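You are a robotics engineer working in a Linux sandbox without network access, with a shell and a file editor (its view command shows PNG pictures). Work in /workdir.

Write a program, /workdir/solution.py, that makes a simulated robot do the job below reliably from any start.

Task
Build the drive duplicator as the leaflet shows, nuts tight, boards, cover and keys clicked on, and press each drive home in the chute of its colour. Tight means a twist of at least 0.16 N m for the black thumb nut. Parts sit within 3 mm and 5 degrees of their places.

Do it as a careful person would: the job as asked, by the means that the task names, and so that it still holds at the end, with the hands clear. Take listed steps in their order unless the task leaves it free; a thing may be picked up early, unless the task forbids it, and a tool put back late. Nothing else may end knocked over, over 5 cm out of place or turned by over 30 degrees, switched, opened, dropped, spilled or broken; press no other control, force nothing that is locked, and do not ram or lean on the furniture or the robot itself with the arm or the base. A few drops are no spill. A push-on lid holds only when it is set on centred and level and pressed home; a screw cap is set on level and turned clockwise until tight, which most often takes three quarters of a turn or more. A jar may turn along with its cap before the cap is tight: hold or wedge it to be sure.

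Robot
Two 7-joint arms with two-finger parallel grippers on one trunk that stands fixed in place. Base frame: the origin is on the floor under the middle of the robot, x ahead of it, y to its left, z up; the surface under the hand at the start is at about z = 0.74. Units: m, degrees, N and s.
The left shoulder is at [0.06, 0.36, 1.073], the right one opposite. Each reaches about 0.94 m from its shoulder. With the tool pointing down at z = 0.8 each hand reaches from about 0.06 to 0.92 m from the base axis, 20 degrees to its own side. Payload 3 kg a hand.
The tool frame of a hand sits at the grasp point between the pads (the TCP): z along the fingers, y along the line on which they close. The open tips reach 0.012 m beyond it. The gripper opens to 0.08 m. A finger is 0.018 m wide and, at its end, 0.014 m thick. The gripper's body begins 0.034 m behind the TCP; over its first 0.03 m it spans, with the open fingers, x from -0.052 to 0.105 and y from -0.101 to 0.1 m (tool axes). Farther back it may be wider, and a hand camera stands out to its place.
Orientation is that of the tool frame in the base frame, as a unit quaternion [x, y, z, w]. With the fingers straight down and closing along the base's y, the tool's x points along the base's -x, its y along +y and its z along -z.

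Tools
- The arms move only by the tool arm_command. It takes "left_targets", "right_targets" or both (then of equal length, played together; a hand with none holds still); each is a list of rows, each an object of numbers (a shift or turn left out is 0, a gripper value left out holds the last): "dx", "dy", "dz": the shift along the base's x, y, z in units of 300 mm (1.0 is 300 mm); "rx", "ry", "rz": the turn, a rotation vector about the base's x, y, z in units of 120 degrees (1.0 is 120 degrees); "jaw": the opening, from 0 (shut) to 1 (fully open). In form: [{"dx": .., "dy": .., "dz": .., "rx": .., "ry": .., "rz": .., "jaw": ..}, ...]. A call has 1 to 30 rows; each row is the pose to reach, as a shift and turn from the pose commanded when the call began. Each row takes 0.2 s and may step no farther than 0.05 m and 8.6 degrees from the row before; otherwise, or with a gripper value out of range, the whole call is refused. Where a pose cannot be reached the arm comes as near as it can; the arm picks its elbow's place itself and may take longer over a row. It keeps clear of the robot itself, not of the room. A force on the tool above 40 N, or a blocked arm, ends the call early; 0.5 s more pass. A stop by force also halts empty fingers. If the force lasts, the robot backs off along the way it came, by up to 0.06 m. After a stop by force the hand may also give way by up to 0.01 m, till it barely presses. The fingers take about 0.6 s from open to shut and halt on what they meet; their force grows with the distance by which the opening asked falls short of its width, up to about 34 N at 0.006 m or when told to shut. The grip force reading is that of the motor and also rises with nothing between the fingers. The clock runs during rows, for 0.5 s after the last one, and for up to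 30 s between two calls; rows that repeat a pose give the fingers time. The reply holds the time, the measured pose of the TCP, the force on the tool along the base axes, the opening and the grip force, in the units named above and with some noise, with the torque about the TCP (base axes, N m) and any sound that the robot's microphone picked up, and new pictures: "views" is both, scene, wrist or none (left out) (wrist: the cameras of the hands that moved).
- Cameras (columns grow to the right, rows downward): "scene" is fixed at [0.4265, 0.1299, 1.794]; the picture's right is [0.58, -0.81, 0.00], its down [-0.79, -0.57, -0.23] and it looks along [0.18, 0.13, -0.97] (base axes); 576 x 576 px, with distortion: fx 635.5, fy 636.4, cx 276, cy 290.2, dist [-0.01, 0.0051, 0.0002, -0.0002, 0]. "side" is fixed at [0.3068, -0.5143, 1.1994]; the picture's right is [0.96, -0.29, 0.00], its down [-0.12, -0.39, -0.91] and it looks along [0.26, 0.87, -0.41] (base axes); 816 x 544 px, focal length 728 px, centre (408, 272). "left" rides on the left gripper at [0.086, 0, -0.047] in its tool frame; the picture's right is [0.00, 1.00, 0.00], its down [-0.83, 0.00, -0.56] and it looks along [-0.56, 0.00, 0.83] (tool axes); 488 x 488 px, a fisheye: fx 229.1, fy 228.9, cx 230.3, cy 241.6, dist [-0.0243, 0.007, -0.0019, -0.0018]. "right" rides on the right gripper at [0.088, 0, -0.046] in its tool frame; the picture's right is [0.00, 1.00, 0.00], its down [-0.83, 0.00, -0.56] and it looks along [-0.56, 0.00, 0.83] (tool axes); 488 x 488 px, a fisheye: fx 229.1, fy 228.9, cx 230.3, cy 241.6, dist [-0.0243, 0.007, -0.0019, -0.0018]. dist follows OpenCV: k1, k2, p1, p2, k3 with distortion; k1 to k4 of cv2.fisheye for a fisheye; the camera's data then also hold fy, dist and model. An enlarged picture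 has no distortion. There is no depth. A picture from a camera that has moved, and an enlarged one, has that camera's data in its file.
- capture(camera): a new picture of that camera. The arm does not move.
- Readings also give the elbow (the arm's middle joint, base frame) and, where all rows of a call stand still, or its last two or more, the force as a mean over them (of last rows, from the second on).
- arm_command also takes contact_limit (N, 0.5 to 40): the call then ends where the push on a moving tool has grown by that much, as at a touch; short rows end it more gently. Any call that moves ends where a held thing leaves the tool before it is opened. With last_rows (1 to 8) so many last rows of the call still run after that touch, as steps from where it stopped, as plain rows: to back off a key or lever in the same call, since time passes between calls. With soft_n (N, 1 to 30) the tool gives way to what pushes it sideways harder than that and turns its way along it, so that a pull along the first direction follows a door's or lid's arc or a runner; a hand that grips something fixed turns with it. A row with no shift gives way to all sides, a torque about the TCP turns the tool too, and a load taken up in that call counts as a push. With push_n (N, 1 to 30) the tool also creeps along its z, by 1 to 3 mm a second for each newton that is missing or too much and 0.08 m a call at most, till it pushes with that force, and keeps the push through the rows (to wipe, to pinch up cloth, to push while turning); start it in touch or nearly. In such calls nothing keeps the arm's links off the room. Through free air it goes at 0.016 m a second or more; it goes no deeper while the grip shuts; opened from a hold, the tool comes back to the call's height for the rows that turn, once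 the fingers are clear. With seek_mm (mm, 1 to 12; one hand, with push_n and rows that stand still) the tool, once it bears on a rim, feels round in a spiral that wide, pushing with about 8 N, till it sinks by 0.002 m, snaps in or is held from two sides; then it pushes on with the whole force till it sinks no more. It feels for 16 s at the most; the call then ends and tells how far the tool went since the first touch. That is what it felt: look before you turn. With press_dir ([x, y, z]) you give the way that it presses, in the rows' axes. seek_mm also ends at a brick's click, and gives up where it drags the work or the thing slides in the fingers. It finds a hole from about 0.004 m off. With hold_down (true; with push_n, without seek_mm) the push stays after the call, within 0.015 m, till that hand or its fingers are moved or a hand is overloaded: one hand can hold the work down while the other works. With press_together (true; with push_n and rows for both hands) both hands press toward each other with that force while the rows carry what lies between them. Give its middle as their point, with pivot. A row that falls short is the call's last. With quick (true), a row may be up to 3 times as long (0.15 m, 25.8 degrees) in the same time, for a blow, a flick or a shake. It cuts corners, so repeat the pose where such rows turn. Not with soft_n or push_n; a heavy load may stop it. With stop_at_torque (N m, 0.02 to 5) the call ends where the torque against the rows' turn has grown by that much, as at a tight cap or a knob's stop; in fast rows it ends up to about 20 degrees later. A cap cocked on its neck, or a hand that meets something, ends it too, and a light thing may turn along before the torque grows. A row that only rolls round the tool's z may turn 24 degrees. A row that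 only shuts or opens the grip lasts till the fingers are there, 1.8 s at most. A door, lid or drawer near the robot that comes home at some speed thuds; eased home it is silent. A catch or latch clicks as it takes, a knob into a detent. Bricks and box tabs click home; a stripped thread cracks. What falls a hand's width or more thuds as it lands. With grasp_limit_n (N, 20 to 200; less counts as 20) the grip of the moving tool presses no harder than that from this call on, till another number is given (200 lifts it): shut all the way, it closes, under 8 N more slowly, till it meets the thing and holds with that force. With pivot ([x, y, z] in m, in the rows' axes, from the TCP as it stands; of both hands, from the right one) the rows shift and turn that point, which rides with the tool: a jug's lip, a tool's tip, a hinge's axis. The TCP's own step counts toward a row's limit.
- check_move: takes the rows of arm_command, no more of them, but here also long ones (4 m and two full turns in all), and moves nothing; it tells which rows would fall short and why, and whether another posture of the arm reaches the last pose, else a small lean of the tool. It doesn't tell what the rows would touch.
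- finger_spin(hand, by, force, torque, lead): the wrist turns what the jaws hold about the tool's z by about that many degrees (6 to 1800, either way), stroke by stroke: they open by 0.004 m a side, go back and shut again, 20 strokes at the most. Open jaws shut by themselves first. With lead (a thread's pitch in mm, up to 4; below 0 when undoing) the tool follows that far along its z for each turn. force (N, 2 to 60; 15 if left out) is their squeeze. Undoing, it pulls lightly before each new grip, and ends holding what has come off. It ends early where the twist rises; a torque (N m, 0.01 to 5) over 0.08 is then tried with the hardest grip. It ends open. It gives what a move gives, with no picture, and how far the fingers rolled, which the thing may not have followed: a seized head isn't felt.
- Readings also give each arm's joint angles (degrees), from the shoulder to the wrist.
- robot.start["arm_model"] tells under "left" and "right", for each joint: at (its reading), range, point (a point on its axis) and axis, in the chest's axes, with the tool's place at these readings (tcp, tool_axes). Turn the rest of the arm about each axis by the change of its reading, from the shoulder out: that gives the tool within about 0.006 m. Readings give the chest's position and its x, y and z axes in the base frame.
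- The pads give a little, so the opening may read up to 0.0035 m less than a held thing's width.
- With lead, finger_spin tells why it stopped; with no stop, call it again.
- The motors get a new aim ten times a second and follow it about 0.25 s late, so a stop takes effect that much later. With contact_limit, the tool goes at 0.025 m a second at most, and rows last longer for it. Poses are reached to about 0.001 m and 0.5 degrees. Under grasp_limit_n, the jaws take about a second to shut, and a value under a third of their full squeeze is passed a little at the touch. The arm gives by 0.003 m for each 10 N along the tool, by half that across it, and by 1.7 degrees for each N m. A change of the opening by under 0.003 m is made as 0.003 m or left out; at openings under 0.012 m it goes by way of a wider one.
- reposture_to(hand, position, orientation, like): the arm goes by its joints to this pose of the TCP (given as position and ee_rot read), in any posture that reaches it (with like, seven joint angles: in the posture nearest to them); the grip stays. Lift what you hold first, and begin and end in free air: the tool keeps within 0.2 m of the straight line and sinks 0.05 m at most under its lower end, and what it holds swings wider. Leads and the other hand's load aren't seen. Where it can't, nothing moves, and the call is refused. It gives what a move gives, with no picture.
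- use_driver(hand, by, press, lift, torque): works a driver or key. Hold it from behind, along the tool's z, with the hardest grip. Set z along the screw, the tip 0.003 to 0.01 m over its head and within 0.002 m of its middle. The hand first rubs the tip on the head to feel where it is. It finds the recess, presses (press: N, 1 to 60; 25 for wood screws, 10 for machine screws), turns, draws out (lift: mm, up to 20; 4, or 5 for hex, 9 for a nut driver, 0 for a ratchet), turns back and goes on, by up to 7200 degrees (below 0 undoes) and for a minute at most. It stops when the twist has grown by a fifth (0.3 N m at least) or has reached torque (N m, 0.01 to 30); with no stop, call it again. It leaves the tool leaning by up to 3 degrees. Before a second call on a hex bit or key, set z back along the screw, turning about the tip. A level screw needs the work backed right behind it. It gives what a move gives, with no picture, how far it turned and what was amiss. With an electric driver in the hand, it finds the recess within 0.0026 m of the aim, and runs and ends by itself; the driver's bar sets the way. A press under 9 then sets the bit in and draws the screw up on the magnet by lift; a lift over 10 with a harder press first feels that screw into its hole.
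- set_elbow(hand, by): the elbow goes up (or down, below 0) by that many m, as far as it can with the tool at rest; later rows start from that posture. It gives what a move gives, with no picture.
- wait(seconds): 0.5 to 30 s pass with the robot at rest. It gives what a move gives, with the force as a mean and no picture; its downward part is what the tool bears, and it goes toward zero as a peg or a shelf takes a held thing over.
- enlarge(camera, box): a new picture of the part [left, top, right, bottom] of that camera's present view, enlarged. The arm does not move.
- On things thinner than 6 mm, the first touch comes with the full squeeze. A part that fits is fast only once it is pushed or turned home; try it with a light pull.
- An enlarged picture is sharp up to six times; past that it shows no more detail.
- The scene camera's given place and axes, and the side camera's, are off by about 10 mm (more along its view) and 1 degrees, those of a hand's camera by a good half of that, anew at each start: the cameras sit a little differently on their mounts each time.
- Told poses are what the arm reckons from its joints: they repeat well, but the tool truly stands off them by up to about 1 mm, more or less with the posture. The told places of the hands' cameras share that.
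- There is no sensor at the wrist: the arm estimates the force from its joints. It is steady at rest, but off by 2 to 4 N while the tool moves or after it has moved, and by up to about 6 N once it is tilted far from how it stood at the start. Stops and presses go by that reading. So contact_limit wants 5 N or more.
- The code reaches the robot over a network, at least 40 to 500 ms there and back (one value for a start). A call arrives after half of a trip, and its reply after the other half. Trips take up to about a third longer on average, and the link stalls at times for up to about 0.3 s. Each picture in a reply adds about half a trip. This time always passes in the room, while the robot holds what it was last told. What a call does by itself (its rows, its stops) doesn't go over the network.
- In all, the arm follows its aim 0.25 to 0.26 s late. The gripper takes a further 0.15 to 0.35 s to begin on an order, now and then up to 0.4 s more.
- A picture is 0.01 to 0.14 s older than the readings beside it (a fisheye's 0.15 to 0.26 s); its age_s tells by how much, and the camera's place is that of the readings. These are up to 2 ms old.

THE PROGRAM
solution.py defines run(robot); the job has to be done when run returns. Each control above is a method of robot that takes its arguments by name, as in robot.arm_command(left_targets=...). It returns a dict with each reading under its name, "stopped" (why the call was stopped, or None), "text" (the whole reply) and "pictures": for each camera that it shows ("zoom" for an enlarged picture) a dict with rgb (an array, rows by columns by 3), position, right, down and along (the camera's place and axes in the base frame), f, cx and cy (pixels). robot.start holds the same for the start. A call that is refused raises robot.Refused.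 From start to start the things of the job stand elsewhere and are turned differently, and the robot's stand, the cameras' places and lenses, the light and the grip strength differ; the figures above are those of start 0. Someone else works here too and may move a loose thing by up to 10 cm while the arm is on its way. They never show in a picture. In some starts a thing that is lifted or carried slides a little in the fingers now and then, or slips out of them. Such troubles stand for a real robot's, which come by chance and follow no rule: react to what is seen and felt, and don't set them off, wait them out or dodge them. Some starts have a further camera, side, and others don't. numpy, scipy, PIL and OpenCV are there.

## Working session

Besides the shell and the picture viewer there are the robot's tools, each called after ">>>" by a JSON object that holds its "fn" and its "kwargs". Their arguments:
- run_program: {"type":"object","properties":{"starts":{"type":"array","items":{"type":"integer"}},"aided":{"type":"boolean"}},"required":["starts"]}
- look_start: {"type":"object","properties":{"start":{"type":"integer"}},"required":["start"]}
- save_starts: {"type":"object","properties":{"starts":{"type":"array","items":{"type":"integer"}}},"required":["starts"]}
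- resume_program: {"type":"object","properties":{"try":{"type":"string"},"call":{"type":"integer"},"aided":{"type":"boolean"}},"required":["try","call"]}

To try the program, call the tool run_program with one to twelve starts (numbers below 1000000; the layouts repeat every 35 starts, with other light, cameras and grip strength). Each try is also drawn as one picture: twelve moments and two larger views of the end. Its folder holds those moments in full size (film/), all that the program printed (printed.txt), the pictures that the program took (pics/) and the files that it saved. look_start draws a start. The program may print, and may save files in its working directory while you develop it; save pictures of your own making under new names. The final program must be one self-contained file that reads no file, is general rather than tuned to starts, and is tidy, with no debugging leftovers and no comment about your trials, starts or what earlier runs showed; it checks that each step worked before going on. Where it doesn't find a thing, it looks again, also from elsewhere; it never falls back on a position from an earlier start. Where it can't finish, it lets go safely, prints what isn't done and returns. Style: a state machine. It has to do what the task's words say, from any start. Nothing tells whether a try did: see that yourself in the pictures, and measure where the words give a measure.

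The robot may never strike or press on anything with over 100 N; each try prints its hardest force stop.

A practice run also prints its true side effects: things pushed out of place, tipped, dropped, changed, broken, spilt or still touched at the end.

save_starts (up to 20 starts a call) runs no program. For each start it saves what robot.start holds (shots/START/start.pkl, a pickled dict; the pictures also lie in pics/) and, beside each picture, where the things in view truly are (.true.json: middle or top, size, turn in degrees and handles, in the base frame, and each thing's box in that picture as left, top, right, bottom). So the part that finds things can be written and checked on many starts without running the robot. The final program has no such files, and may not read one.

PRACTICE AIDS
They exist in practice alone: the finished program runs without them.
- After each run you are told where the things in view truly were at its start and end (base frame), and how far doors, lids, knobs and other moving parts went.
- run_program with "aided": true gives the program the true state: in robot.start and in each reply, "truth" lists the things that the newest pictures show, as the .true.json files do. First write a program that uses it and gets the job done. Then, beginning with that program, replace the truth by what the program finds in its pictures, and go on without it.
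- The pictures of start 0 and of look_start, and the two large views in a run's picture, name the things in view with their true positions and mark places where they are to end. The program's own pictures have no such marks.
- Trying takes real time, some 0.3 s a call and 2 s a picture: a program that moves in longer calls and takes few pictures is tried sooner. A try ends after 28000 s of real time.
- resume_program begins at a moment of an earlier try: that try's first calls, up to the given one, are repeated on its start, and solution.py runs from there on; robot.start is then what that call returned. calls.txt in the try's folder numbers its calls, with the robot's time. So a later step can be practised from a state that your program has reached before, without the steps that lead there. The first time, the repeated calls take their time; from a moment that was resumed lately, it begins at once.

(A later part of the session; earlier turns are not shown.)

```bash
cd /workdir; grep -n "== clamp" runs/035_start58/log.txt | head -5; awk '/== clamp/{c++} c==2' runs/035_start58/log.txt | head -40 | cut -c1-170; ls runs/035_start58/pics | sed -n '330,380p' | tr '\n' ' '
```

```text
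145:== clamp bar -> left clamp bar left cost 2.04 w 64.00 at [ 0.  0. 19.] z [ 0.  0. -1.] askew 0 call 317 pic 162 t 633
167:== clamp bar -> spot left cost 10.66 w 20.00 at [-0. -2. 20.] z [ 0.    0.21 -0.98] askew 0 call 342 pic 168 t 670
298:== clamp bar/L0 -> spot right cost 4.56 w 64.00 at [ 4.  0. 16.] z [-0.59  0.   -0.81] askew 0 call 729 pic 393 t 1466
335:== clamp bar -> right clamp bar left cost 2.24 w 64.00 at [ 2.  0. 20.] z [-0.21  0.   -0.98] askew 0 call 802 pic 423 t 1577
357:== clamp bar/L0 -> spot right cost 4.44 w 64.00 at [ 3. -0. 16.] z [-0.45  0.   -0.89] askew 0 call 849 pic 447 t 1630
== clamp bar -> spot left cost 10.66 w 20.00 at [-0. -2. 20.] z [ 0.    0.21 -0.98] askew 0 call 342 pic 168 t 670
   #343 422.0 l repo  [867.9 321.8 815. ] F [ 0.   0.6 -1.9] w67.6 g0 
   #344 423.5 l arm_  [867.9 321.9 815.1] F [ 0.   0.7 -1.8] w29.5 g0 
  sight 1.00 0.92 true-est [-0.8 -0.4  0.4] y0.0 foot0.0
  level true-est [-0.7 -0.4  0.3] y0.0 foot0.0 inB [-182.2  210.8    0. ] y-174.0
   #346 424.9 l arm_  [867.9 322.1 815.1] F [ 0.2  0.9 -1.3] w29.5 g0 
   #347 428.4 l arm_ {'contact_limit': 7.0} [867.9 322.2 760. ] F [ 1.8  1.3 -0.5] w29.5 g0 
   #348 430.0 l arm_  [867.9 322.2 760.1] F [ 1.8  1.5 -0.6] w18.9 g37 
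   #349 431.1 l arm_  [867.9 322.2 814.6] F [ 0.4  1.  -2.1] w18.9 g37 
   #350 432.8 l repo  [868.2 322.6 871.1] F [ 1.7  1.2 -2. ] w0.0 g29 heard: thud | stopped (left hand): the held thing left the tool; the commanded pose is now the measu
!! TROUBLE in carry : the left arm stopped on its way: stopped (left hand): the held thing left the tool; the commanded pose is now the measured one
   #352 435.2 l arm_  [868.2 322.4 925.7] F [ 2.8  1.5 -1.7] w0.0 g28 
   #354 439.7 l repo  [787.3 336.3 995. ] F [ 0.   0.6 -2.2] w0.0 g28 
   #355 442.9 l repo  [ 706.8  349.8 1066.2] F [ 1.8  0.7 -0.6] w0.0 g29 
   #356 444.5 l arm_  [ 707.7  350.  1066.2] F [ 0.6  1.1 -0.8] w80.0 g0 
   #368 450.9 l repo  [ 617.1  290.  1066.1] F [ 0.8  2.8 -2.1] w80.0 g0 
!! examine clamp bar/L0 [954. 314.] 189 -> True clamp bar/L0 z-0.0 t0 y-86  true [] 0s
!! after recover: [('clamp bar', [869, 436, 764], -104.0, 180), ('clamp bar', [691, 218, 758], -86.0, 0)] missing []
!! TROUBLE in choose : no way was found to fit the right clamp bar
   #382 490.0 l repo  [ 613.4  112.5 1066.1] F [ 2.3  3.4 -1.7] w80.0 g0 
   #394 496.6 l repo  [ 522.6   52.7 1066.2] F [ 2.8  1.2 -1.5] w80.0 g0 
   #406 521.2 l repo  [660.9   3.3 911.9] F [ 0.7  1.  -1. ] w80.0 g0 
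   #407 522.2 l arm_  [661.    3.5 911.9] F [ 0.6  0.7 -1.2] w80.0 g0 
   #410 528.0 l repo  [627.2  61.4 912.3] F [ 2.1  0.5 -1.3] w80.0 g0 
   #411 528.9 l arm_  [626.7  61.6 911.5] F [ 0.8  0.2 -1.9] w80.0 g0 
   #414 534.9 l repo  [615.9  -5.2 911.6] F [ 1.2  0.2 -0.3] w80.0 g0 
   #415 535.8 l arm_  [616.   -5.1 911.6] F [ 1.3  0.2 -0.4] w80.0 g0 
!! examine clamp bar/L0 [633.  29.] 209 -> False clamp bar/L0 z0.1 t0 y93  true [] 19s
   #418 543.3 l repo  [615.9  -4.9 949.7] F [ 2.   0.7 -1.8] w80.0 g0 
   #419 545.7 l repo  [ 432.9  187.7 1085. ] F [ 1.8  0.4 -1.6] w80.0 g0 
   #420 548.1 l repo  [ 250.   380.  1220.3] F [ 2.   1.7 -2.8] w80.0 g0 
   #421 550.6 r repo  [ 449.5 -349.3 1046.1] F [ 0.4 -1.4  1. ] w80.0 g0 
   #422 553.6 r repo  [ 648.9 -220.3  912.7] F [ 0.2 -0.4 -1.2] w80.0 g0 
   #423 554.5 r arm_  [ 648.8 -220.4  912.6] F [ 0.5 -0.7 -1.3] w80.0 g0 
   #426 560.3 r repo  [ 598.7 -261.9  912.6] F [ 0.9 -0.7  1. ] w80.0 g0 
   #427 561.3 r arm_  [ 598.7 -261.9  912.5] F [ 0.9 -0.5  1. ] w80.0 g0 
   #430 567.3 r repo  [ 610.6 -197.6  912.3] F [ 0.5 -0.3  0.1] w80.0 g0 
   #431 568.2 r arm_  [ 610.6 -197.6  912.3] F [ 0.7 -0.4  0. ] w80.0 g0 
!! examine clamp bar/L0 [ 616. -229.] 212 -> False clamp bar/L0 z0.4 t0 y89  true [] 20s
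   #434 582.1 r repo  [ 644.6 -266.4  912.4] F [-0.1 -1.8 -0.6] w80.0 g0 
1207_zoom.png 1208_zoom.json 1208_zoom.png 1209_zoom.json 1209_zoom.png 120_zoom.json 120_zoom.png 1210_zoom.json 1210_zoom.png 121_zoom.json 121_zoom.png 125_right.json 125_right.png 128_right.json 128_right.png 132_zoom.json 132_zoom.png 133_zoom.json 133_zoom.png 134_zoom.json 134_zoom.png 138_zoom.json 138_zoom.png 139_zoom.json 139_zoom.png 140_zoom.json 140_zoom.png 141_zoom.json 141_zoom.png 144_zoom.json 144_zoom.png 145_zoom.json 145_zoom.png 146_zoom.json 146_zoom.png 147_zoom.json 147_zoom.png 151_zoom.json 151_zoom.png 152_zoom.json 152_zoom.png 155_zoom.json 155_zoom.png 157_zoom.json 157_zoom.png 160_zoom.json 160_zoom.png 161_zoom.json 161_zoom.png 162_zoom.json 162_zoom.png 
```

```bash
cd /workdir; cat src/h_find.py
```

```text
# ---------------------------------------------------------------- searching the table for a shape

BINS, RIM_POINTS = 12, 56


def clear_of_hand(view, uv):
    """Which of these pixels show the table, not the hand."""
    if view.mask is None:
        view.mask = np.ones(view.rgb.shape[:2], np.uint8)
        for shape, T, _ in view.screens:
            corners = apply(inv(view.T) @ T, shape.solids[0].corners)
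            lines = np.linspace(corners[:, None], corners[None], 9).reshape(-1, 3)
            seen = view.pixels(lines[lines[:, 2] > 0.2 * np.linalg.norm(lines, axis=1)])
            if len(seen) and (shape is FINGER or not view.model):
                cv2.fillConvexPoly(view.mask, cv2.convexHull(seen.astype(np.int32)), 0)
        view.mask = cv2.erode(view.mask, np.ones((9, 9), np.uint8), borderValue=0)
    return sample(view.mask, uv) * view.inside(uv) > 0


def edge_maps(views, height, low, high, cell):
    """For each direction, how clearly an edge crosses each cell of a level plane, and where that plane is seen."""
    x, y = (np.arange(a, b, cell) for a, b in zip(low, high))
    maps, seen = np.zeros((BINS, len(x), len(y)), np.float32), np.zeros((len(x), len(y)), bool)
    for view in views:
        rim = np.array([(u, v) for u in (0, 0.5, 1) for v in (0, 0.5, 1)]) * view.size
        rays = view.rays(rim)
        rays[:, 2] = np.minimum(rays[:, 2], -0.1)
        ends = (view.T[:3, 3] + rays * (height - view.T[2, 3]) / rays[:, 2:])[:, :2]
        (i0, j0), (i1, j1) = (np.clip((f(ends, 0) - low) / cell, 0, seen.shape).astype(int) for f in (np.min, np.max))
        if min(i1 - i0, j1 - j0) < 8:
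            continue
        uv = np.float32(view.project(np.stack(np.broadcast_arrays(x[i0:i1, None], y[j0:j1], height), -1)))
        valid = cv2.erode(clear_of_hand(view, uv).astype(np.uint8), np.ones((3, 3), np.uint8)) > 0
        blur = 0.5 * cell * view.f[0] / (view.T[2, 3] - height)
        flat = sample(smoothed(view, 0.7 if blur < 1 else 1.4 if blur < 2 else 2.8), uv)
        edges = directions(flat, 0.014) * valid[..., None]
        clearness = total(edges * edges) + 1e-9
        for k, angle in enumerate(np.arange(BINS) * 2 * np.pi / BINS):
            along = np.maximum(0, edges @ np.float32([-math.cos(angle), math.sin(angle)]))
            np.maximum(maps[k, i0:i1, j0:j1], along * along * along / clearness, out=maps[k, i0:i1, j0:j1])
        seen[i0:i1, j0:j1] |= valid
    return maps, seen


def template(kind, yaw, eye):
    """The places and directions of a kind's edges in the level plane of its top, as seen from the direction eye.

    Of a part that stands upright, only the rims of its top count."""
    shape, R = kind.shape, rot_z(yaw)
    index = np.flatnonzero((shape.a[:, 2] - shape.b[:, 2] > 0.9) & (np.abs(shape.point[:, 2] - kind.top) < 4 * MM))
    points = shape.point[index] + shape.b[index] * shape.radius[index, None]
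    if kind in LIES:
        index, points = shape.visible(eye @ R)
    some = np.linspace(0, len(index) - 1, RIM_POINTS).astype(int)
    flat = np.column_stack([np.eye(2), -eye[:2] / eye[2]]) @ R
    x, y = flat @ shape.along[index[some]].T
    return (points[some] - kind.top * UP) @ flat.T, np.round(np.arctan2(x, -y) * BINS / np.pi).astype(int) % BINS


def candidates(views, kind, foot, low, high, count):
    """The likeliest poses of a kind within the corners low and high. For a lie, the views have to look one way.

    Edges have to be there both along and across it, so that long straight lines don't pass for it."""
    eye, halves = (-views[0].T[:3, 2], 2) if kind in LIES else (UP, 1)
    radius = np.linalg.norm(template(kind, 0, eye)[0], axis=1).max()
    cell = 0.65 * MM + radius / 60
    yaws = [0] if kind.round else np.linspace(0, 180 * halves, halves * round(2 * radius / cell), endpoint=False)
    templates = [template(kind, yaw, eye) for yaw in yaws]
    edge = math.ceil(max(np.abs(points).max() for points, _ in templates) / cell) + 1
    low = np.asarray(low) - edge * cell
    maps, seen = edge_maps(views, foot + kind.top, low, np.asarray(high) + edge * cell, cell)
    crowd = cv2.blur(maps.mean(0), (9, 9))
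    for edges in maps:
        edges[:] = np.where(seen, cv2.GaussianBlur(edges, (0, 0), 0.7) - crowd, 0.15)
    n, m = np.array(seen.shape) - 2 * edge
    best, turn = np.full((n, m), -1.0, np.float32), np.zeros((n, m))
    for yaw, (points, bins) in zip(yaws, templates):
        sums, groups = np.zeros((2, n, m), np.float32), (bins - bins[0] + BINS // 4) % BINS // (BINS // 2)
        for group, k, (i, j) in zip(groups, bins, edge + np.round(points / cell).astype(int)):
            sums[group] += maps[k][i:i + n, j:j + m]
        counts = np.maximum(1, np.bincount(groups, minlength=2)).tolist()
        score = ((sums[0] + sums[1]) / RIM_POINTS + np.minimum(sums[0] / counts[0], sums[1] / counts[1])) / 2
        turn[score > best] = yaw
        best = np.maximum(best, score)
    peaks = np.argwhere((best >= cv2.dilate(best, np.ones((9, 9), np.uint8))) & (best > 0.2))
    peaks = peaks[np.argsort(-best[tuple(peaks.T)])[:count]]
    return [pose((*(low + (p + edge) * cell), foot), rot_z(turn[tuple(p)])) for p in peaks]


def colours(view, kind, paint, T):
    """The tones of a patch of paint, or None where the view doesn't show it."""
    eye = apply(inv(T), view.T[:3, 3])
    uv = view.project(apply(T, paint.points))
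    shown = clear_of_hand(view, uv) & (unit(eye - paint.points)[:, 2] > 0.2)
    shown &= ~kind.shape.hides(paint.points, eye, -0.8 * MM)
    return tones(sample(view.rgb, uv[None, shown]))[0] - view.grey if shown.mean() > 0.5 else None


def likeness(views, kind, T):
    """How well a kind's colours agree with the pictures, from 0 to 1. The best view counts, since others may glare."""
    matches = []
    for paint in kind.paints:
        found = [tones for tones in (colours(view, kind, paint, T) for view in views) if tones is not None]
        if found:
            matches.append(max(map(paint.agreement, found)))
    return np.mean(matches) if matches else 0.0


def showing(views, shape, T):
    """Those of the views that show some of the shape."""
    points = apply(T, np.vstack([shape.corners, shape.middle]))
    return [view for view in views if view.inside(view.project(points)).any()]


def alike(kind, A, B, distance=4 * MM, angle=6):
    """Whether two poses are about the same for a thing of this kind."""
    return np.linalg.norm(A[:3, 3] - B[:3, 3]) < distance and (
        kind.round or min(angle_between(A @ place(yaw=turn), B) for turn in kind.turns) < angle)


def grounded(shape, T):
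    """The pose T, set upright on the table. A drive may stand a little higher, in its rack."""
    return pose((*T[:2, 3], TABLE + 2 * MM * (shape is DRIVE)), rot_z(yaw_of(T)))


def appraise(sets, kind, T, screens=()):
    """How well the sets of pictures, each taken from one place, bear out a kind near the pose T; and its pose."""
    shape, fits, T = kind.shape, [], grounded(kind.shape, T)
    corners, screens = apply(T, shape.corners), [screen for screen in screens if screen[0] is not shape]
    sets = [views for views in sets if hidden(corners, views[0].T[:3, 3], screens).mean() < 0.3] or sets
    spread = (3, 3, 1.5, 1, 1, 3) if shape is DRIVE else (3, 3, 0.7, 0.3, 0.3, 3)
    poses = [T @ place(yaw=yaw) for yaw in (range(-6, 7, 2) if kind in LIES else [0])]
    for views in sorted(sets, key=lambda views: np.linalg.norm(views[0].T[:3, 3] - T[:3, 3]))[:3]:
        views = showing(views, shape, T)
        if any(clear_of_hand(view, view.project(apply(T, [kind.top * UP])))[0] for view in views):
            rough = sweep(views, shape, poses, lattice(np.eye(3)[:2], 4, 1), count=2)
            found, support = best_fit(views, shape, rough, spread, (1.5, 1.0, 0.7))
            fits.append((support * likeness(views, kind, found) ** 0.7, found))
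    if not fits:
        return 0.0, T
    fits.sort(key=lambda found: -found[0])
    return np.mean([score for score, _ in fits[:2]]), fits[0][1]


def search(sets, kinds, low, high, count=12, screens=()):
    """Sightings (score, kind, pose) of these kinds, which have one shape, between the corners low and high."""
    shape, sightings, tried = kinds[0].shape, [], []
    everywhere, lying = [view for views in sets for view in views], kinds[0] in LIES
    for views in [[view] for view in everywhere] if lying else sets:
        below, reach = views[0].T[:2, 3], 0.85 * (views[0].T[2, 3] - TABLE)
        frame = np.array([(0, 0), (0, 1), (1, 0), (1, 1)])
        ends = np.vstack([view.on_plane(view.size * frame, TABLE) for view in views])
        near = np.max([low, below - reach, ends[:, :2].min(0)], 0)
        far = np.min([high, below + reach, ends[:, :2].max(0)], 0)
        if np.any(far - near < 0.02):
            continue
        for T in candidates(views, kinds[0], TABLE + 4 * MM * (shape is DRIVE), near, far, 2 if lying else count):
            if any(alike(kinds[0], T, other, 2 * MM, 2) for other in tried):
                continue
            tried.append(T)
            for kind in kinds:
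                for turned in [T @ place(yaw=yaw) for yaw in (HALF if len(kind.turns) == 1 else (0,))]:
                    if likeness(showing(everywhere, shape, T), kind, turned) > 0.3:
                        score, found = appraise(sets, kind, turned, screens)
                        sightings += [(score, kind, found)] * int(score > 0.3)
    return sightings


def locate(sets, kind, spot):
    """The score and the pose of a kind near spot, in sets of close pictures from several sides.

    The part may have come to rest on something else, level or leaning."""
    shape, views, pivot = kind.shape, sum(sets, []), pose(kind.shape.middle)
    starts, found = [], []
    for own in sets[:2]:
        for foot in TABLE + np.array([0, 12 * MM]):
            for T in candidates(own, kind, foot, spot - 0.025, spot + 0.025, 1):
                sight = own[0].T[:3, 3] - T[:3, 3]
                starts += [shifted(T @ place(yaw=yaw), rise * MM * sight / sight[2]) for rise in (0, 4, 8)
                           for yaw in (HALF if len(kind.turns) == 1 else [0])]
    leans = [pivot @ pose(R=turn(angle)) @ inv(pivot) for turn in (rot_x, rot_y) for angle in (-18, -11, -5, 5, 11, 18)]
    for tilts, loose, doubt in (([np.eye(4)], 0.3, 0), (leans, 10, 0.08)):
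        tilted = [T @ tilt for T in starts for tilt in tilts]
        for T in sweep(views, shape, tilted, lattice(np.eye(3)[:2], 4, 1), count=4):
            T, _ = fit(views, shape, T, (5, 5, 5, loose, loose, 5), (3, 2, 1.5, 1, 0.7))
            support = np.mean([fit(own, shape, T, (0.7, 0.7, 0.7, 0.3, 0.3, 0.7), (1, 0.5))[1] for own in sets])
            sunk = apply(T, shape.skin)[:, 2].min() < TABLE - 2.5 * MM
            found.append((support * likeness(views, kind, T) ** 0.7 - doubt - 0.2 * sunk, T))
    return max(found + [(0.0, None)], key=lambda fitted: fitted[0])


def label_lead(views, drive, others):
    """By how much the face that should bear a drive's label is lighter than its back, which is black."""
    lights = []
    for side in (-1, 1):
        own = np.array([(x, 13 * side, z) for x in (-42, -38, 38, 42) for z in range(90, 138, 4)]) * MM
        points, found = apply(drive.T, own), []
        for view in views:
            uv, eye = view.project(points), view.T[:3, 3]
            shown = clear_of_hand(view, uv) & (side * unit(apply(inv(drive.T), eye) - own)[:, 1] > 0.2)
            shown &= ~hidden(points, eye, [(other.kind.shape, other.T, 3 * MM) for other in others])
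            found += list((tones(sample(view.rgb, uv[None]))[0] - view.grey)[shown, 0])
        lights.append(np.median(found) if len(found) > 8 else -1.05)
    return lights[0] - lights[1]


def overlap(kind, T, other, at):
    """Whether two things at these poses would stand in each other."""
    return any(np.mean(box_room(apply(inv(B) @ A, a.skin), b.low, b.high) < 0) > 0.3
               for a, A, b, B in ((kind.shape, T, other.shape, at), (other.shape, at, kind.shape, T)))


def choose(sightings, wanted, taken=()):
    """The best sightings, as many of each part as the list wanted names. Small things give way to large ones."""
    wanted, chosen = list(wanted), []
    for _, kind, T in sorted(sightings, key=lambda s: -s[0] - 2 * np.ptp(s[1].part.shape.corners, axis=0).max()):
        if kind.part in wanted and not any(overlap(kind, T, other.kind, other.T) for other in chosen + list(taken)):
            wanted.remove(kind.part)
            chosen.append(Thing(kind, T))
    return chosen


def stereo(views, things):
    """Points above the table, apart from these things, in whole pictures that were taken side by side."""
    first = views[0]
    known = np.zeros(first.rgb.shape[:2], np.uint8)
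    for thing in things:
        for solid in thing.kind.shape.solids:
            hull = cv2.convexHull(first.project(apply(thing.T, solid.corners)).astype(np.int32))
            cv2.fillConvexPoly(known, hull, 1)
    uv = np.stack(np.meshgrid(*(np.arange(0, n, 2.0) for n in first.size)), -1)
    rays, eye = first.rays(uv), first.T[:3, 3]
    valid = (rays[..., 2] < -0.55) & ((rays @ first.tool[:3, :3]) @ (0.2, 0, 1) > 0.1) & clear_of_hand(first, uv)
    valid &= cv2.dilate(known, np.ones((13, 13), np.uint8))[::2, ::2] == 0
    rays /= -np.minimum(rays[..., 2:], -0.4)
    fine = np.float32(np.stack(np.meshgrid(*(np.arange(n) / 8 for n in first.size)), -1))

    def power(image):
        return cv2.blur(total(image * image), (7, 7))[::2, ::2]

    own, *rest = (image - cv2.GaussianBlur(image, (0, 0), 3) for image in (smoothed(view, 0.7) for view in views))
    detail = power(own)
    drops = 1 / np.linspace(1 / (eye[2] - TABLE + 0.04), 1 / (eye[2] - TABLE - 0.22), 80)
    costs = np.zeros((len(drops), *detail.shape), np.float32)
    for cost, drop in zip(costs, drops):
        for view, image in zip(views[1:], rest):
            seen = sample(image, sample(np.float32(view.project(eye + drop * rays[::4, ::4])), fine))
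            cost += power(own - seen) / (detail + 2e-4) / len(rest)
    best = np.clip(costs.argmin(0), 3, len(drops) - 4)
    far, before, at, after, near = (np.take_along_axis(costs, best[None] + k, 0)[0] for k in (-3, -1, 0, 1, 3))
    for k in range(-4, 5):
        np.put_along_axis(costs, np.clip(best[None] + k, 0, len(drops) - 1), 9, 0)
    valid &= (detail > 4e-4) & (at < 0.5) & (np.minimum(far, near) > at + 0.12) & (costs.min(0) > 1.5 * at + 0.08)
    level = best + np.clip(0.5 * (before - after) / np.maximum(before - 2 * at + after, 1e-6), -1, 1)
    points = eye + rays[valid] * np.interp(level[valid], np.arange(len(drops)), drops)[:, None]
    return points[points[:, 2] > TABLE + 8 * MM]


def columns(clouds, things):
    """Short posts under those points which two of the clouds agree on and none of these things explain."""
    points = np.vstack(clouds)
    witnesses = sum(cKDTree(cloud).query(points, distance_upper_bound=0.02)[0] < 1 for cloud in clouds)
    points = points[(witnesses > 1) & (cKDTree(points).query_ball_point(points, 7 * MM, return_length=True) >= 8)]
    for thing in things:
        points = points[box_room(apply(inv(thing.T), points), thing.kind.shape.low, thing.kind.shape.high) > 10 * MM]
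    cells = np.unique(np.round((points - TABLE * UP) / (7 * MM)), axis=0)
    cells = np.unique(np.vstack([cells, cells - (0, 0, 3), cells - (0, 0, 6)]), axis=0)
    return cells[cells[:, 2] > 0] * 7 * MM + TABLE * UP


def left_edge(wholes):
    """The y of the first long straight line on the left, where the mat ends before the wall, or None."""
    low, cell = np.array([0.62, 0.46]), 2 * MM
    maps, seen = edge_maps(wholes, TABLE, low, (0.9, 0.8), cell)
    share = maps[BINS // 2].sum(0) / np.maximum(seen.sum(0), 40)
    return low[1] + cell * np.argmax(share > 0.75) if share.max() > 0.75 else None


def calibrate(sets, wholes, guess):
    """Finds the error of the camera's mount from sets of pictures of the base and whole ones of the open fingers.

    Gives it together with the base's pose and the share of edges found."""
    spread = np.array([30, 30, 0.5, 0.1, 0.1, 10, 8, 8, 8, 0.8, 0.8, 0.8])
    seen = []
    for views in sets:
        for view in views:
            view.T = view.told
        for T in candidates(views, BASE, TABLE, guess[:2, 3] - 0.04, guess[:2, 3] + 0.04, 1):
            sight = unit(T[:3, 3] - views[0].T[:3, 3])
            poses = [shifted(T @ place(yaw=half + yaw), depth * MM * sight)
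                     for half in HALF for yaw in (-1, 0, 1) for depth in range(-15, 16, 5)]
            poses = sweep(views, BASE.shape, poses, lattice(np.eye(3)[:2], 5, 1))
            seen.append((views[0], *best_fit(views, BASE.shape, poses, (3, 3, 4, 1, 1, 1))))
    if len(seen) < 3:
        return np.eye(4), guess, 0.0
    frame = max(seen, key=lambda found: found[2])[1]
    frame = pose((*frame[:2, 3], TABLE), rot_z(yaw_of(frame)))

    def base(x, view):
        return view.told @ inv(view.told @ twist(x[6:])) @ frame @ twist(x[:6])

    def pads(x, view):
        return view.told @ inv(view.told @ twist(x[6:])) @ view.tool

    def misses(x):
        return np.concatenate([0.3 * x / spread] + [untwist(inv(T) @ base(x, view)) * (2, 2, 1, 1, 1, 4) * support
                                                    for view, T, support in seen])

    rough = least_squares(lambda x: misses(x - 1), np.ones(12), loss="soft_l1", diff_step=1e-3).x - 1
    sights = [(view, BASE.shape, base) for views in sets for view in views]
    x, _ = adjust(sights, rough, spread, (1.5, 1, 0.7))
    for view in map(copy.copy, wholes):
        view.T, view.screens = view.told, []
        sights.append((view, PADS, pads))
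    x, support = adjust(sights, x, spread, (3, 2, 1.5, 1, 0.7, 0.5, 0.4))
    return twist(x[6:]), frame @ twist(x[:6]), support
```

```bash
cd /workdir; awk '/== teal drive/{c++} c>=1' runs/035_start47/log.txt | grep -v " repo " | cut -c1-175 | sed 's/true-est/te/g; s/  */ /g' | head -120
```

```text
== teal drive -> teal drive right cost 20.75 w 26.00 at [ 3. -0. 140.] z [-0.26 0. -0.97] askew 10 call 1130 pic 330 t 1865
 #1136 1435.5 r arm_ [ 867.6 -117.2 939. ] F [-0.3 -1.5 -0.1] w40.2 g0 
 sight 0.60 0.93 te [ 0.1 -7.1 2.3] y0.8 foot4.0
 level te [ 0.1 -7.1 2.3] y0.8 foot4.0 inB [ 218. -128. 4.] y-88.0
 #1139 1436.8 r arm_ [ 868.8 -111.7 939.1] F [-1.6 -0.8 -0.3] w40.2 g0 
 #1140 1440.3 r arm_ {'contact_limit': 7.0} [ 868.9 -111.8 879.9] F [-0.9 -0.4 -1. ] w40.2 g0 
 #1141 1441.7 r arm_ [ 867.2 -112. 880.4] F [-2.6 -1.8 -0.6] w28.9 g36 
 #1142 1442.9 r arm_ [ 869.4 -111.8 936.5] F [-1.1 -2.5 0.9] w0.0 g27 STOP: stopped in row 2 (right hand): the held thing left the tool; the commanded pose is now the
!! TROUBLE in pick : the teal drive did not come up
 #1145 1446.0 r arm_ [ 869. -111.9 990.9] F [-0.3 -1. -0.4] w0.0 g27 
 #1147 1450.3 r arm_ [ 737.7 -151.7 1066.5] F [-0.7 -0.8 0.4] w79.9 g0 
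!! face teal drive lead 0.83 pics 0 err [0]
!! after recover: [('source drive', [885, -118, 817], -91.0, 0)] missing []
== teal drive -> teal drive right cost 24.84 w 26.00 at [ 3. 0. 140.] z [-0.26 0. -0.97] askew 15 call 1170 pic 352 t 1928
 #1173 1485.6 r arm_ [ 883. -121.2 939.4] F [-0.8 -1.5 0.6] w42.1 g0 
 sight 0.93 0.48 te [0.8 1.1 0.4] y0.2 foot4.0
 level te [0.8 1.1 0.4] y0.2 foot4.0 inB [ 234. -132. 4.] y-91.0
 #1175 1486.6 r arm_ [ 883.8 -122.3 939.4] F [-1.4 -1.1 -0.5] w42.1 g0 
 #1176 1490.2 r arm_ {'contact_limit': 7.0} [ 884.1 -122.2 883.3] F [-0.4 -2.2 0.1] w42.1 g0 
 #1177 1492.0 r arm_ [ 882.9 -122.4 884.1] F [-3.3 -2.9 1.7] w30.5 g35 
 #1178 1493.5 r arm_ [ 883.8 -122. 937.9] F [-1.2 -1.6 -6.2] w25.9 g34 
 gauge [ 0.49 1.39 -0.63 6.29 0.16 0.01] te [ 7.3 -3.3 -8.8] y-2.6 foot52.0 inB [ 251. -136. 52.] y-96.0
 align 0.72 0.83 [ 1.060e+00 1.900e+00 -1.320e+00 5.560e+00 -1.126e+01 1.000e-02] te [-10.6 5. -12.8] y-1.4 foot73.0 base te [0.1 0.4 0.3] y-0.2 foot0.0
 #1192 1507.2 r arm_ [653.9 61. 961.2] F [-2.9 -0.5 -6.9] w25.9 g34 
 #1193 1509.1 r arm_ {'contact_limit': 7.0} [655.2 61.6 950.1] F [-1.9 -1. -3.6] w25.9 g34 STOP: stopped in row 5 (right hand): the force on the tool changed by as much a
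 #1194 1510.0 r arm_ [653.7 60.8 957. ] F [-2. -1. -6.6] w25.9 g34 
 align 0.74 0.84 [ 1.36 1.78 -0.94 4.66 -10.57 -0.08] te [-10.6 4.6 -11.1] y-0.8 foot68.0 base te [-0.1 0.2 0.6] y-0.2 foot0.0
 #1199 1514.0 r arm_ [653.8 61. 957.4] F [-2. -0.9 -6.6] w25.9 g33 
 #1200 1515.7 r arm_ {'contact_limit': 7.0} [654. 61. 949.9] F [-2.6 -0.8 -5.2] w25.9 g34 STOP: stopped in row 4 (right hand): the force on the tool changed by as much a
 #1201 1516.5 r arm_ [654.1 59.9 957. ] F [-1.6 -1. -9.1] w25.9 g34 
 align 0.74 0.84 [ 1.47 1.82 -0.85 3.58 -10.6 -0.43] te [-10.6 2.6 -11.6] y-0.8 foot68.0 base te [-0.1 0.1 0.8] y-0.3 foot0.0
 #1206 1520.7 r arm_ [653.3 60.7 957.3] F [-1.3 -1.6 -6.8] w25.9 g34 
 #1207 1522.5 r arm_ {'contact_limit': 7.0} [654. 60.1 949.9] F [-2.7 -1.7 -2.8] w25.9 g34 STOP: stopped in row 4 (right hand): the force on the tool changed by as much a
 #1208 1523.5 r arm_ [653.2 60. 957.6] F [-2.1 -1.6 -5.4] w25.9 g33 
 align 0.80 0.73 [ 1.02 2.15 -1.53 3.76 -12.41 -0.79] te [-12.8 3. -11.8] y-1.1 foot68.0 base te [0.3 0.3 0.4] y-0.3 foot0.0
 #1213 1527.4 r arm_ [652.5 59.3 958. ] F [-2. -0.9 -6.4] w25.9 g34 
 #1214 1529.0 r arm_ {'contact_limit': 7.0} [652.6 59.9 949.8] F [-1.8 -1.4 -5. ] w25.9 g34 STOP: stopped in row 4 (right hand): the force on the tool changed by as much a
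 #1215 1530.0 r arm_ [652.4 59.8 957.1] F [-2.3 -0.8 -7.1] w25.9 g34 
 #1216 1530.8 r arm_ [651.6 59.6 957.6] F [-1.2 -0.5 -6.4] w25.9 g33 
 #1217 1532.3 r arm_ {'contact_limit': 7.0} [652.5 60. 949.7] F [-1.6 -0.9 -6.8] w25.9 g33 STOP: stopped in row 4 (right hand): the force on the tool changed by as much a
 touch 48.26 te [-11.4 2.1 -11.3] y-1.6 foot61.0 inB [-13. 50. 61.] y-1.0
 #1219 1549.7 r arm_ {'push_n': 10, 'press_dir': [0, 0, -1], 'seek_mm': 4} [651.3 55.8 941.4] F [-1.2 -0.8 -6.1] w25.9 g34 right hand out of reach, approached as far as the
 #1220 1551.0 r arm_ {'contact_limit': 5} [651.3 55.8 941.4] F [-1.6 -1.2 -7.1] w25.9 g33 STOP: stopped in row 3 (right hand): the force on the tool changed by as much as 
 seek 39.62 te [-12.2 1.7 -10.6] y-2.1 foot53.0 inB [-13. 45. 53.] y-1.0
 #1221 1551.8 r arm_ [651.8 56.2 946.8] F [-1.2 -0.9 -7.2] w25.9 g34 
 align 0.79 0.73 [ 1.41 1.83 -0.95 3.87 -11.07 -0.39] te [-9.9 3. -9.9] y-1.7 foot59.0 base te [0.4 0. 0.6] y-0.6 foot0.0
 #1226 1556.1 r arm_ [653.6 60.6 949.4] F [-0.8 -1.6 -2.2] w25.9 g33 
 #1227 1556.9 r arm_ {'contact_limit': 7.0} [653.3 60.8 949.3] F [-2. -1.9 2.6] w25.9 g34 
 align 0.82 0.78 [ 1.15 2.08 -1.4 3.83 -12.64 -0.66] te [-12.6 2.4 -10.1] y-1.8 foot61.0 base te [0. 0.2 0.5] y-0.2 foot0.0
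 #1232 1560.9 r arm_ [653.4 60.9 949.3] F [-1.8 -1.8 2.6] w25.9 g34 
 #1233 1562.4 r arm_ {'contact_limit': 7.0} [653.6 61.1 949.3] F [-1.4 -0.5 -3.5] w25.9 g34 STOP: stopped in row 2 (right hand): the force on the tool changed by as much a
 #1234 1563.3 r arm_ [651.9 60.2 956.6] F [-1.5 0. -6.9] w25.9 g34 
 align 0.85 0.73 [ 1.24 2.25 -1.34 2.48 -12.64 -1.23] te [-12.1 0.3 -10.4] y-1.8 foot68.0 base te [-0.2 0.6 0.6] y0.0 foot0.0
 #1239 1567.3 r arm_ [652. 60.1 956.7] F [-1.5 0.1 -7.1] w25.9 g34 right hand out of reach, approached as far as the arm can: row 1 (row 1: the arm is stretched; short b
 #1240 1568.8 r arm_ {'contact_limit': 7.0} [652.4 60.3 949.4] F [-2. -2.1 -3.7] w25.9 g34 STOP: stopped in row 3 (right hand): the force on the tool changed by as much a
 #1241 1569.5 r arm_ [651.5 60.6 956.4] F [-0.6 -0.9 -7.6] w25.9 g33 
 align 0.82 0.71 [ 1.62 1.98 -0.82 1.62 -11.4 -1.15] te [-10.4 -0.6 -10.3] y-1.5 foot68.0 base te [-0.2 0.6 -0. ] y0.1 foot0.0
 #1246 1573.6 r arm_ [651.2 59.7 957. ] F [-0.8 -0.7 -7.7] w25.9 g34 right hand out of reach, approached as far as the arm can: row 1 (row 1: the arm is stretched; short b
 #1247 1575.2 r arm_ {'contact_limit': 7.0} [652.4 59.5 949.3] F [-1.4 -1.3 -3.9] w25.9 g34 STOP: stopped in row 3 (right hand): the force on the tool changed by as much a
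 #1248 1576.0 r arm_ [651.5 59.7 956.6] F [-1. -1. -6.6] w25.9 g34 
 #1249 1577.1 r arm_ [651.1 59.4 956.7] F [-1.2 -0.8 -5.6] w25.9 g34 right hand out of reach, approached as far as the arm can: row 1 (row 1: the arm is stretched; short b
 #1250 1578.5 r arm_ {'contact_limit': 7.0} [651.7 59.6 948.9] F [-2.4 -2.3 -8.2] w25.9 g34 STOP: stopped in row 4 (right hand): the force on the tool changed by as much a
 touch 45.80 te [ -9.4 -1.3 -10.4] y-1.4 foot60.0 inB [-13. 48. 60.] y-1.0
 #1252 1597.3 r arm_ {'push_n': 10, 'press_dir': [0, 0, -1], 'seek_mm': 4} [647.3 60. 941.4] F [-0.6 -4. 0.7] w25.9 g34 right hand out of reach, approached as far as the
 #1253 1598.5 r arm_ {'contact_limit': 5} [647.5 59.7 941.3] F [-1.1 -1. -5.7] w25.9 g34 STOP: stopped in row 3 (right hand): the force on the tool changed by as much as 
 seek 38.56 te [-10.2 -1.7 -11.2] y-1.1 foot52.0 inB [-18. 47. 52.] y1.0
 #1254 1599.2 r arm_ [647.7 59.3 947.8] F [-1.1 -1.9 -8.2] w25.9 g34 
 align 0.82 0.73 [ 1.17 2.1 -1.38 3.23 -12.5 -0.83] te [-12.2 0.5 -10.7] y-1.3 foot59.0 base te [0.1 0.4 0.2] y-0.2 foot0.0
 #1259 1603.0 r arm_ [647.8 59.2 948. ] F [-0.7 -2.2 -8.4] w25.9 g33 right hand out of reach, approached as far as the arm can: row 1 (row 1: the arm is stretched; short b
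 #1260 1603.8 r arm_ {'contact_limit': 7.0} [647.9 59.4 945. ] F [-0.3 -2.7 -7.2] w25.9 g34 
 align 0.84 0.80 [ 1.46 1.91 -0.93 3.08 -11.36 -0.62] te [-10.4 0.8 -9.8] y-1.0 foot57.0 base te [-0.1 0.5 0.6] y-0.1 foot0.0
 #1265 1607.7 r arm_ [648.7 59.1 945.6] F [-1.5 -2.4 -6.3] w25.9 g34 right hand out of reach, approached as far as the arm can: row 1 (row 1: the arm is stretched; short b
 #1266 1608.4 r arm_ {'contact_limit': 7.0} [648.8 59.1 945.5] F [-1.6 -2.7 -6.4] w25.9 g34 
 align 0.83 0.79 [ 1.21 2.05 -1.29 3.54 -12.34 -0.67] te [-11.6 1.1 -10.3] y-1.6 foot57.0 base te [-0.3 0.8 0.7] y0.0 foot0.0
 #1271 1612.2 r arm_ [649. 59.1 944.4] F [-1.2 -2.1 -7.6] w25.9 g33 right hand out of reach, approached as far as the arm can: row 1 (row 1: the arm is stretched; short b
 #1272 1613.0 r arm_ {'contact_limit': 7.0} [649.2 58.8 944.5] F [-0.9 -1.9 -7.6] w25.9 g34 
 align 0.85 0.73 [ 1.29 2.01 -1.19 3.6 -12.27 -0.6 ] te [-11.7 1.4 -10.2] y-1.2 foot56.0 base te [-0.2 0.7 -0.2] y0.2 foot0.0
 #1277 1617.1 r arm_ [649.5 59. 944.2] F [-1.6 -2.3 -7. ] w25.9 g34 right hand out of reach, approached as far as the arm can: row 1 (row 1: the arm is stretched; short b
 #1278 1617.8 r arm_ {'contact_limit': 7.0} [649.5 58.9 944.1] F [-1.5 -2.1 -7.6] w25.9 g34 
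 #1279 1618.6 r arm_ [649.5 58.9 944.2] F [-1.4 -2. -7.3] w25.9 g34 
 #1280 1619.9 r arm_ {'contact_limit': 7.0} [650. 58.2 940.6] F [ 0. -1. -4.6] w25.9 g34 STOP: stopped in row 4 (right hand): the force on the tool changed by as much a
 touch 37.91 te [-11.8 1.3 -10.8] y-1.4 foot52.0 inB [-16. 47. 52.] y0.0
 #1282 1638.1 r arm_ {'push_n': 10, 'press_dir': [0, 0, -1], 'seek_mm': 4} [647.7 60.6 940.7] F [ 0.6 -5.1 1.9] w26.2 g34 right hand out of reach, approached as far as the
 #1283 1639.3 r arm_ {'contact_limit': 5} [647.8 60. 940.9] F [-1.7 -1.3 -2.7] w25.9 g34 STOP: stopped in row 3 (right hand): the force on the tool changed by as much as 
 seek 38.13 te [-11.5 1.3 -11. ] y-1.2 foot52.0 inB [-18. 48. 52.] y0.0
 #1284 1640.2 r arm_ [647.6 60.4 948.8] F [-1.6 -0.6 -6.5] w25.9 g34 
!! TROUBLE in insert : the teal drive did not go into its place
 #1287 1643.2 r arm_ [647. 59.3 956.8] F [-1.5 -0.9 -6.2] w25.9 g34 right hand out of reach, approached as far as the arm can: row 1 (row 1: the arm is stretched; short b
 REFUSED reposture_to reposture_to was refused: it found no way there; nothing moved
!! after recover: [('source drive', [633, 62, 888], 0.0, 7), ('source drive', [641, 124, 941], 99.0, 20), ('source drive', [617, 70, 996], -160.0, 0), ('source drive', [536, 1
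 down [ 1.52 1.81 -0.93 2.73 -11.7 -0.66] te [ -7.5 -6.1 -10.9] y-1.1 foot9.0 inB [-265. -140. 9.] y44.0
 #1319 1668.6 r arm_ [ 399.1 -119.7 898.2] F [-3. -0.1 -6.4] w25.9 g34 
 #1320 1670.1 r arm_ {'contact_limit': 7.0} [ 398.5 -119. 889.1] F [-0.7 -1.3 -7.6] w25.9 g33 STOP: stopped in row 4 (right hand): the force on the tool changed by as muc
 #1321 1671.4 r arm_ [ 398.6 -118.8 889.3] F [-0.7 -1. -1.1] w36.2 g0 
 #1322 1672.4 r arm_ [ 400.1 -118. 892.5] F [-0.5 -0.7 -0.7] w36.2 g0 
 #1323 1673.4 r arm_ [ 400.1 -118.3 947.7] F [-2.8 0.2 -2.1] w35.9 g0 
== teal drive -> teal drive left cost 2.71 w 26.00 at [ 0. 0. 138.] z [ 0. 0. -1.] askew 0 call 1323 pic 415 t 2343
 #1330 1687.5 l arm_ [ 394.8 -120.1 932.8] F [ 0.4 -1.2 0.8] w35.9 g0 
 sight 0.50 0.83 te [-7.5 -2.7 -1.8] y0.7 foot0.0
 level te [-7.5 -2.7 -1.8] y0.7 foot0.0 inB [-275. -144. 0.] y42.0
 #1332 1688.5 l arm_ [ 380.9 -125.9 933. ] F [ 0.6 -2.2 0.8] w35.9 g0 
 #1333 1691.9 l arm_ {'contact_limit': 7.0} [ 381. -127.2 880.3] F [-0.8 -1.2 1.9] w35.9 g0 
 #1334 1693.4 l arm_ [ 380.8 -127.2 880.5] F [-1.4 -1.8 2.1] w26.2 g36 
 #1335 1694.4 l arm_ [ 381.3 -126.7 934.2] F [ 0.2 -1.6 -5.5] w26.2 g36 
 align 0.94 0.90 [-4.98 -0.08 1.93 -0.09 -0.34 0.24] te [-1.7 -0.3 -0.5] y-0.1 foot81.0 base te [-2.3 -0.4 -0.7] y-0.5 foot0.0
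 #1348 1707.2 l arm_ [656. 63.9 961. ] F [ 0.2 -1.6 -4.1] w26.2 g36 
 #1349 1708.5 l arm_ {'contact_limit': 7.0} [656.3 63.8 948.1] F [-0.3 -1.6 -4.4] w26.2 g36 
 align 0.92 0.86 [-4.96 -0.1 1.94 -0.14 -0.35 0.19] te [-1.4 -0.6 -1.4] y-0.5 foot67.0 base te [-2.1 -0. -0.9] y-0.4 foot0.0
 #1355 1713.2 l arm_ [656.5 64.2 948. ] F [-0.8 -1.8 -4.4] w26.2 g35 
 #1356 1713.9 l arm_ {'contact_limit': 7.0} [656.4 64.2 948. ] F [-0.7 -1.9 -4.5] w26.2 g36 
 #1357 1714.7 l arm_ [656.5 64.2 948. ] F [-0.8 -1.9 -4.5] w26.2 g37 
 #1358 1717.6 l arm_ {'contact_limit': 7.0} [656.4 63.8 902.6] F [ 1.4 -2.6 -3.8] w26.2 g37 
 touch -2.54 te [-0.1 -0.9 -0.8] y-0.4 foot22.0 inB [ 0. 49. 22.] y0.0
 #1360 1720.0 l arm_ [656.3 63.7 903.2] F [ 1.4 -1.7 0.6] w30.0 g0 
 #1361 1720.8 l arm_ [655.9 63.8 907.3] F [ 0.6 -2.1 -0.4] w30.0 g0 
 #1362 1721.8 l arm_ [655.6 64. 962. ] F [ 0. -1.6 0.1] w30.0 g0 
 #1364 1726.1 l arm_ [652.6 63.5 944.1] F [ 0.1 -0.7 0.8] w0.0 g28 
 #1365 1726.8 l arm_ [652.7 63.6 944.2] F [-0.3 -0.9 1. ] w0.0 g28 
 #1366 1729.0 l arm_ {'contact_limit': 7.0} [653.2 63.5 919.4] F [ 0.2 -2.5 2. ] w0.0 g27 STOP: stopped in row 7 (left hand): the force on the tool changed by as much as 
 tips -4.89 te [-1.7 -0.2 0.7] y-0.4 foot20.0 inB [ 0. 49. 20.] y0.0
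```

```bash
cd /workdir; awk '/== red key/{c++} /== yellow key/{d++} c>=1&&!d' runs/035_start62/log.txt | cut -c1-175 | sed 's/true-est/te/g; s/  */ /g' | tail -22; echo; grep -h "^==" runs/035_start52/log.txt | cut -c1-130 | sed -n '5,22p'
```

```text
== clamp bar -> left clamp bar left cost 2.03 w 64.00 at [ 0.  0. 19.] z [ 0.  0. -1.] askew 0 call 317 pic 161 t 606
== clamp bar -> right clamp bar left cost 3.62 w 64.00 at [ 5.  0. 21.] z [-0.41  0.   -0.91] askew 0 call 340 pic 167 t 632
== thumb nut -> left thumb nut left cost 0.29 w 23.50 at [ 0.  0. 14.] z [ 0.  0. -1.] askew 0 call 370 pic 176 t 671
== orange drive -> spot right cost 0.61 w 26.00 at [  0.   0. 138.] z [ 0.  0. -1.] askew 0 call 862 pic 383 t 1407
== teal drive -> spot left cost 2.30 w 26.00 at [ -6.   0. 140.] z [ 0.5   0.   -0.87] askew 0 call 879 pic 386 t 1439
== thumb nut -> spot right cost 13.95 w 23.50 at [ 7.  0. 16.] z [-0.54  0.   -0.84] askew 0 call 903 pic 390 t 1468
== thumb nut -> right thumb nut right cost 0.30 w 23.50 at [ 0.  0. 14.] z [ 0.  0. -1.] askew 0 call 927 pic 392 t 1494
== switch board -> switch board left cost 3.95 w 52.60 at [26. -2. 28.] z [ 0.    0.21 -0.98] askew 0 call 1080 pic 398 t 1795
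== display -> display right cost 1.03 w 18.00 at [ 0.  0. 20.] z [ 0.  0. -1.] askew 0 call 1116 pic 407 t 1838
== cover -> spot left cost 15.58 w 39.00 at [ 0.  0. 16.] z [ 0.  0. -1.] askew 0 call 1152 pic 418 t 1896
== cover -> cover left cost 8.22 w 39.00 at [68.  0. 16.] z [-0.5   0.   -0.87] askew 0 call 1175 pic 421 t 1930
== cover -> cover left cost 8.54 w 39.00 at [-68.   0.  16.] z [ 0.5  -0.   -0.87] askew 0 call 1228 pic 445 t 1992
== yellow key -> yellow key left cost 0.72 w 15.00 at [ 0.  0. 14.] z [ 0.  0. -1.] askew 0 call 1280 pic 463 t 2059
== white key -> white key left cost 0.75 w 15.00 at [ 0.  0. 14.] z [ 0.  0. -1.] askew 0 call 1313 pic 474 t 2103
== red key -> red key left cost 1.21 w 15.00 at [-2.  0. 15.] z [ 0.21  0.   -0.98] askew 0 call 1348 pic 485 t 2149
== orange drive -> orange drive left cost 0.28 w 26.00 at [  0.   0. 138.] z [ 0.  0. -1.] askew 0 call 1383 pic 496 t 2202
== teal drive -> teal drive left cost 2.76 w 26.00 at [  0.   0. 138.] z [ 0.  0. -1.] askew 0 call 1429 pic 507 t 2278
```

```bash
cd /workdir; awk '/== red key/{c++} c>=1' runs/035_start62/log.txt | cut -c1-175 | sed 's/true-est/te/g; s/  */ /g' | head -42 | tail -28; ls /workdir/*.png /workdir/v | head -40
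```

```text
 #968 1265.6 l repo [490.1 122.7 779.6] F [-1.7 -0.3 -1.3] w13.0 g41 
 down [ 0.95 1.5 2.83 7.96 -1.75 -0.71] te [-1.1 0.6 -1.4] y0.0 foot19.0 inB [ 59.6 -130.3 19. ] y115.0
 #971 1267.7 l arm_ [489.9 122.1 779.4] F [-1.1 -0.8 -1.1] w13.0 g41 
 #972 1269.8 l arm_ {'contact_limit': 7.0} [489.8 122.3 760. ] F [-2.4 -0.1 -0.7] w13.0 g42 STOP: stopped in row 6 (left hand): the force on the tool changed by as much as 
 #973 1271.1 l arm_ [489.8 122.3 760. ] F [-2. -0.2 -1.6] w24.8 g0 
 #974 1272.1 l arm_ [488.3 122.9 763.8] F [-1.1 0.3 -2. ] w24.8 g0 
 #975 1273.1 l arm_ [487.9 123.9 818.7] F [-1.9 0.1 -2. ] w24.8 g0 
== red key -> red key right cost 0.73 w 15.00 at [ 0. 0. 14.] z [ 0. 0. -1.] askew 0 call 975 pic 266 t 1647
 #976 1278.3 l repo [ 368.8 252.3 1019.1] F [-0.5 -1.7 -1.8] w24.8 g0 
 #977 1280.4 l repo [ 250. 380.7 1220.5] F [-0.1 -0.9 -0.7] w24.8 g0 
 #978 1282.6 r repo [ 331.8 -280.2 1056.1] F [ 0.5 -1.2 0.1] w22.0 g0 
 #979 1284.8 r repo [413.5 -80.2 932.6] F [-0.7 -0.3 -0.6] w22.0 g0 
 #980 1286.8 r repo [494.7 119.9 808.4] F [ 0.9 -0.7 -0.7] w22.0 g0 
 #981 1287.8 r arm_ [494.7 119.8 808.6] F [ 1. -0.7 -0.5] w24.8 g0 
 sight 0.98 0.86 te [-0.5 -0.5 0. ] y0.0 foot0.0
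 level te [-0. -0.5 -0.5] y0.0 foot0.0 inB [ 59.7 -131.3 0. ] y115.0
 #983 1288.8 r arm_ [493. 121.3 808.8] F [ 1.3 -0.6 -0.4] w24.8 g0 
 #984 1292.2 r arm_ {'contact_limit': 7.0} [493. 121.4 754.6] F [-1.3 0.4 0.1] w24.8 g0 
 #985 1293.6 r arm_ [493. 121.4 754.7] F [-1.3 0.5 0.2] w13.7 g41 
 #986 1294.6 r arm_ [493.4 121.1 809.7] F [ 0.4 0.3 -1.8] w13.7 g41 
 #987 1296.8 r repo [581.5 146.8 807.3] F [-1.2 -0.8 -0.5] w13.7 g41 
 align 0.84 0.82 [ 0.26 0.25 0.03 -0.32 -2.16 -0.01] te [-1.2 -1. -1.3] y0.0 foot52.0 base te [ 0.1 -1.7 -0.8] y-0.5 foot0.0
 #994 1301.2 r arm_ [579.8 147.2 807.3] F [-0.6 -1.2 -0.5] w13.7 g41 
 #995 1302.6 r arm_ {'contact_limit': 7.0} [579.9 147.4 793.5] F [-0.6 -0.1 0.3] w13.7 g41 
 align 0.97 0.84 [ 0.24 0.14 0.02 -0.65 -2.04 -0.02] te [-0.7 -0.8 -1.9] y0.0 foot38.0 base te [-0.4 -1.3 -0.9] y-0.5 foot0.0
 #1002 1306.9 r arm_ [579.5 148.4 793.5] F [-0.3 -0.2 -0.5] w13.7 g41 
 #1003 1307.7 r arm_ {'contact_limit': 7.0} [579.5 148.5 792.3] F [-0.4 0.2 -0.2] w13.7 g41 
 #1004 1308.5 r arm_ [579.5 148.5 792.5] F [-0.5 0. -0.2] w13.7 g41 
/workdir/v:
a.png
b.png
scenes0.png
scenes1.png
scenes2.png
scenes3.pngls: cannot access '/workdir/*.png': No such file or directory
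```

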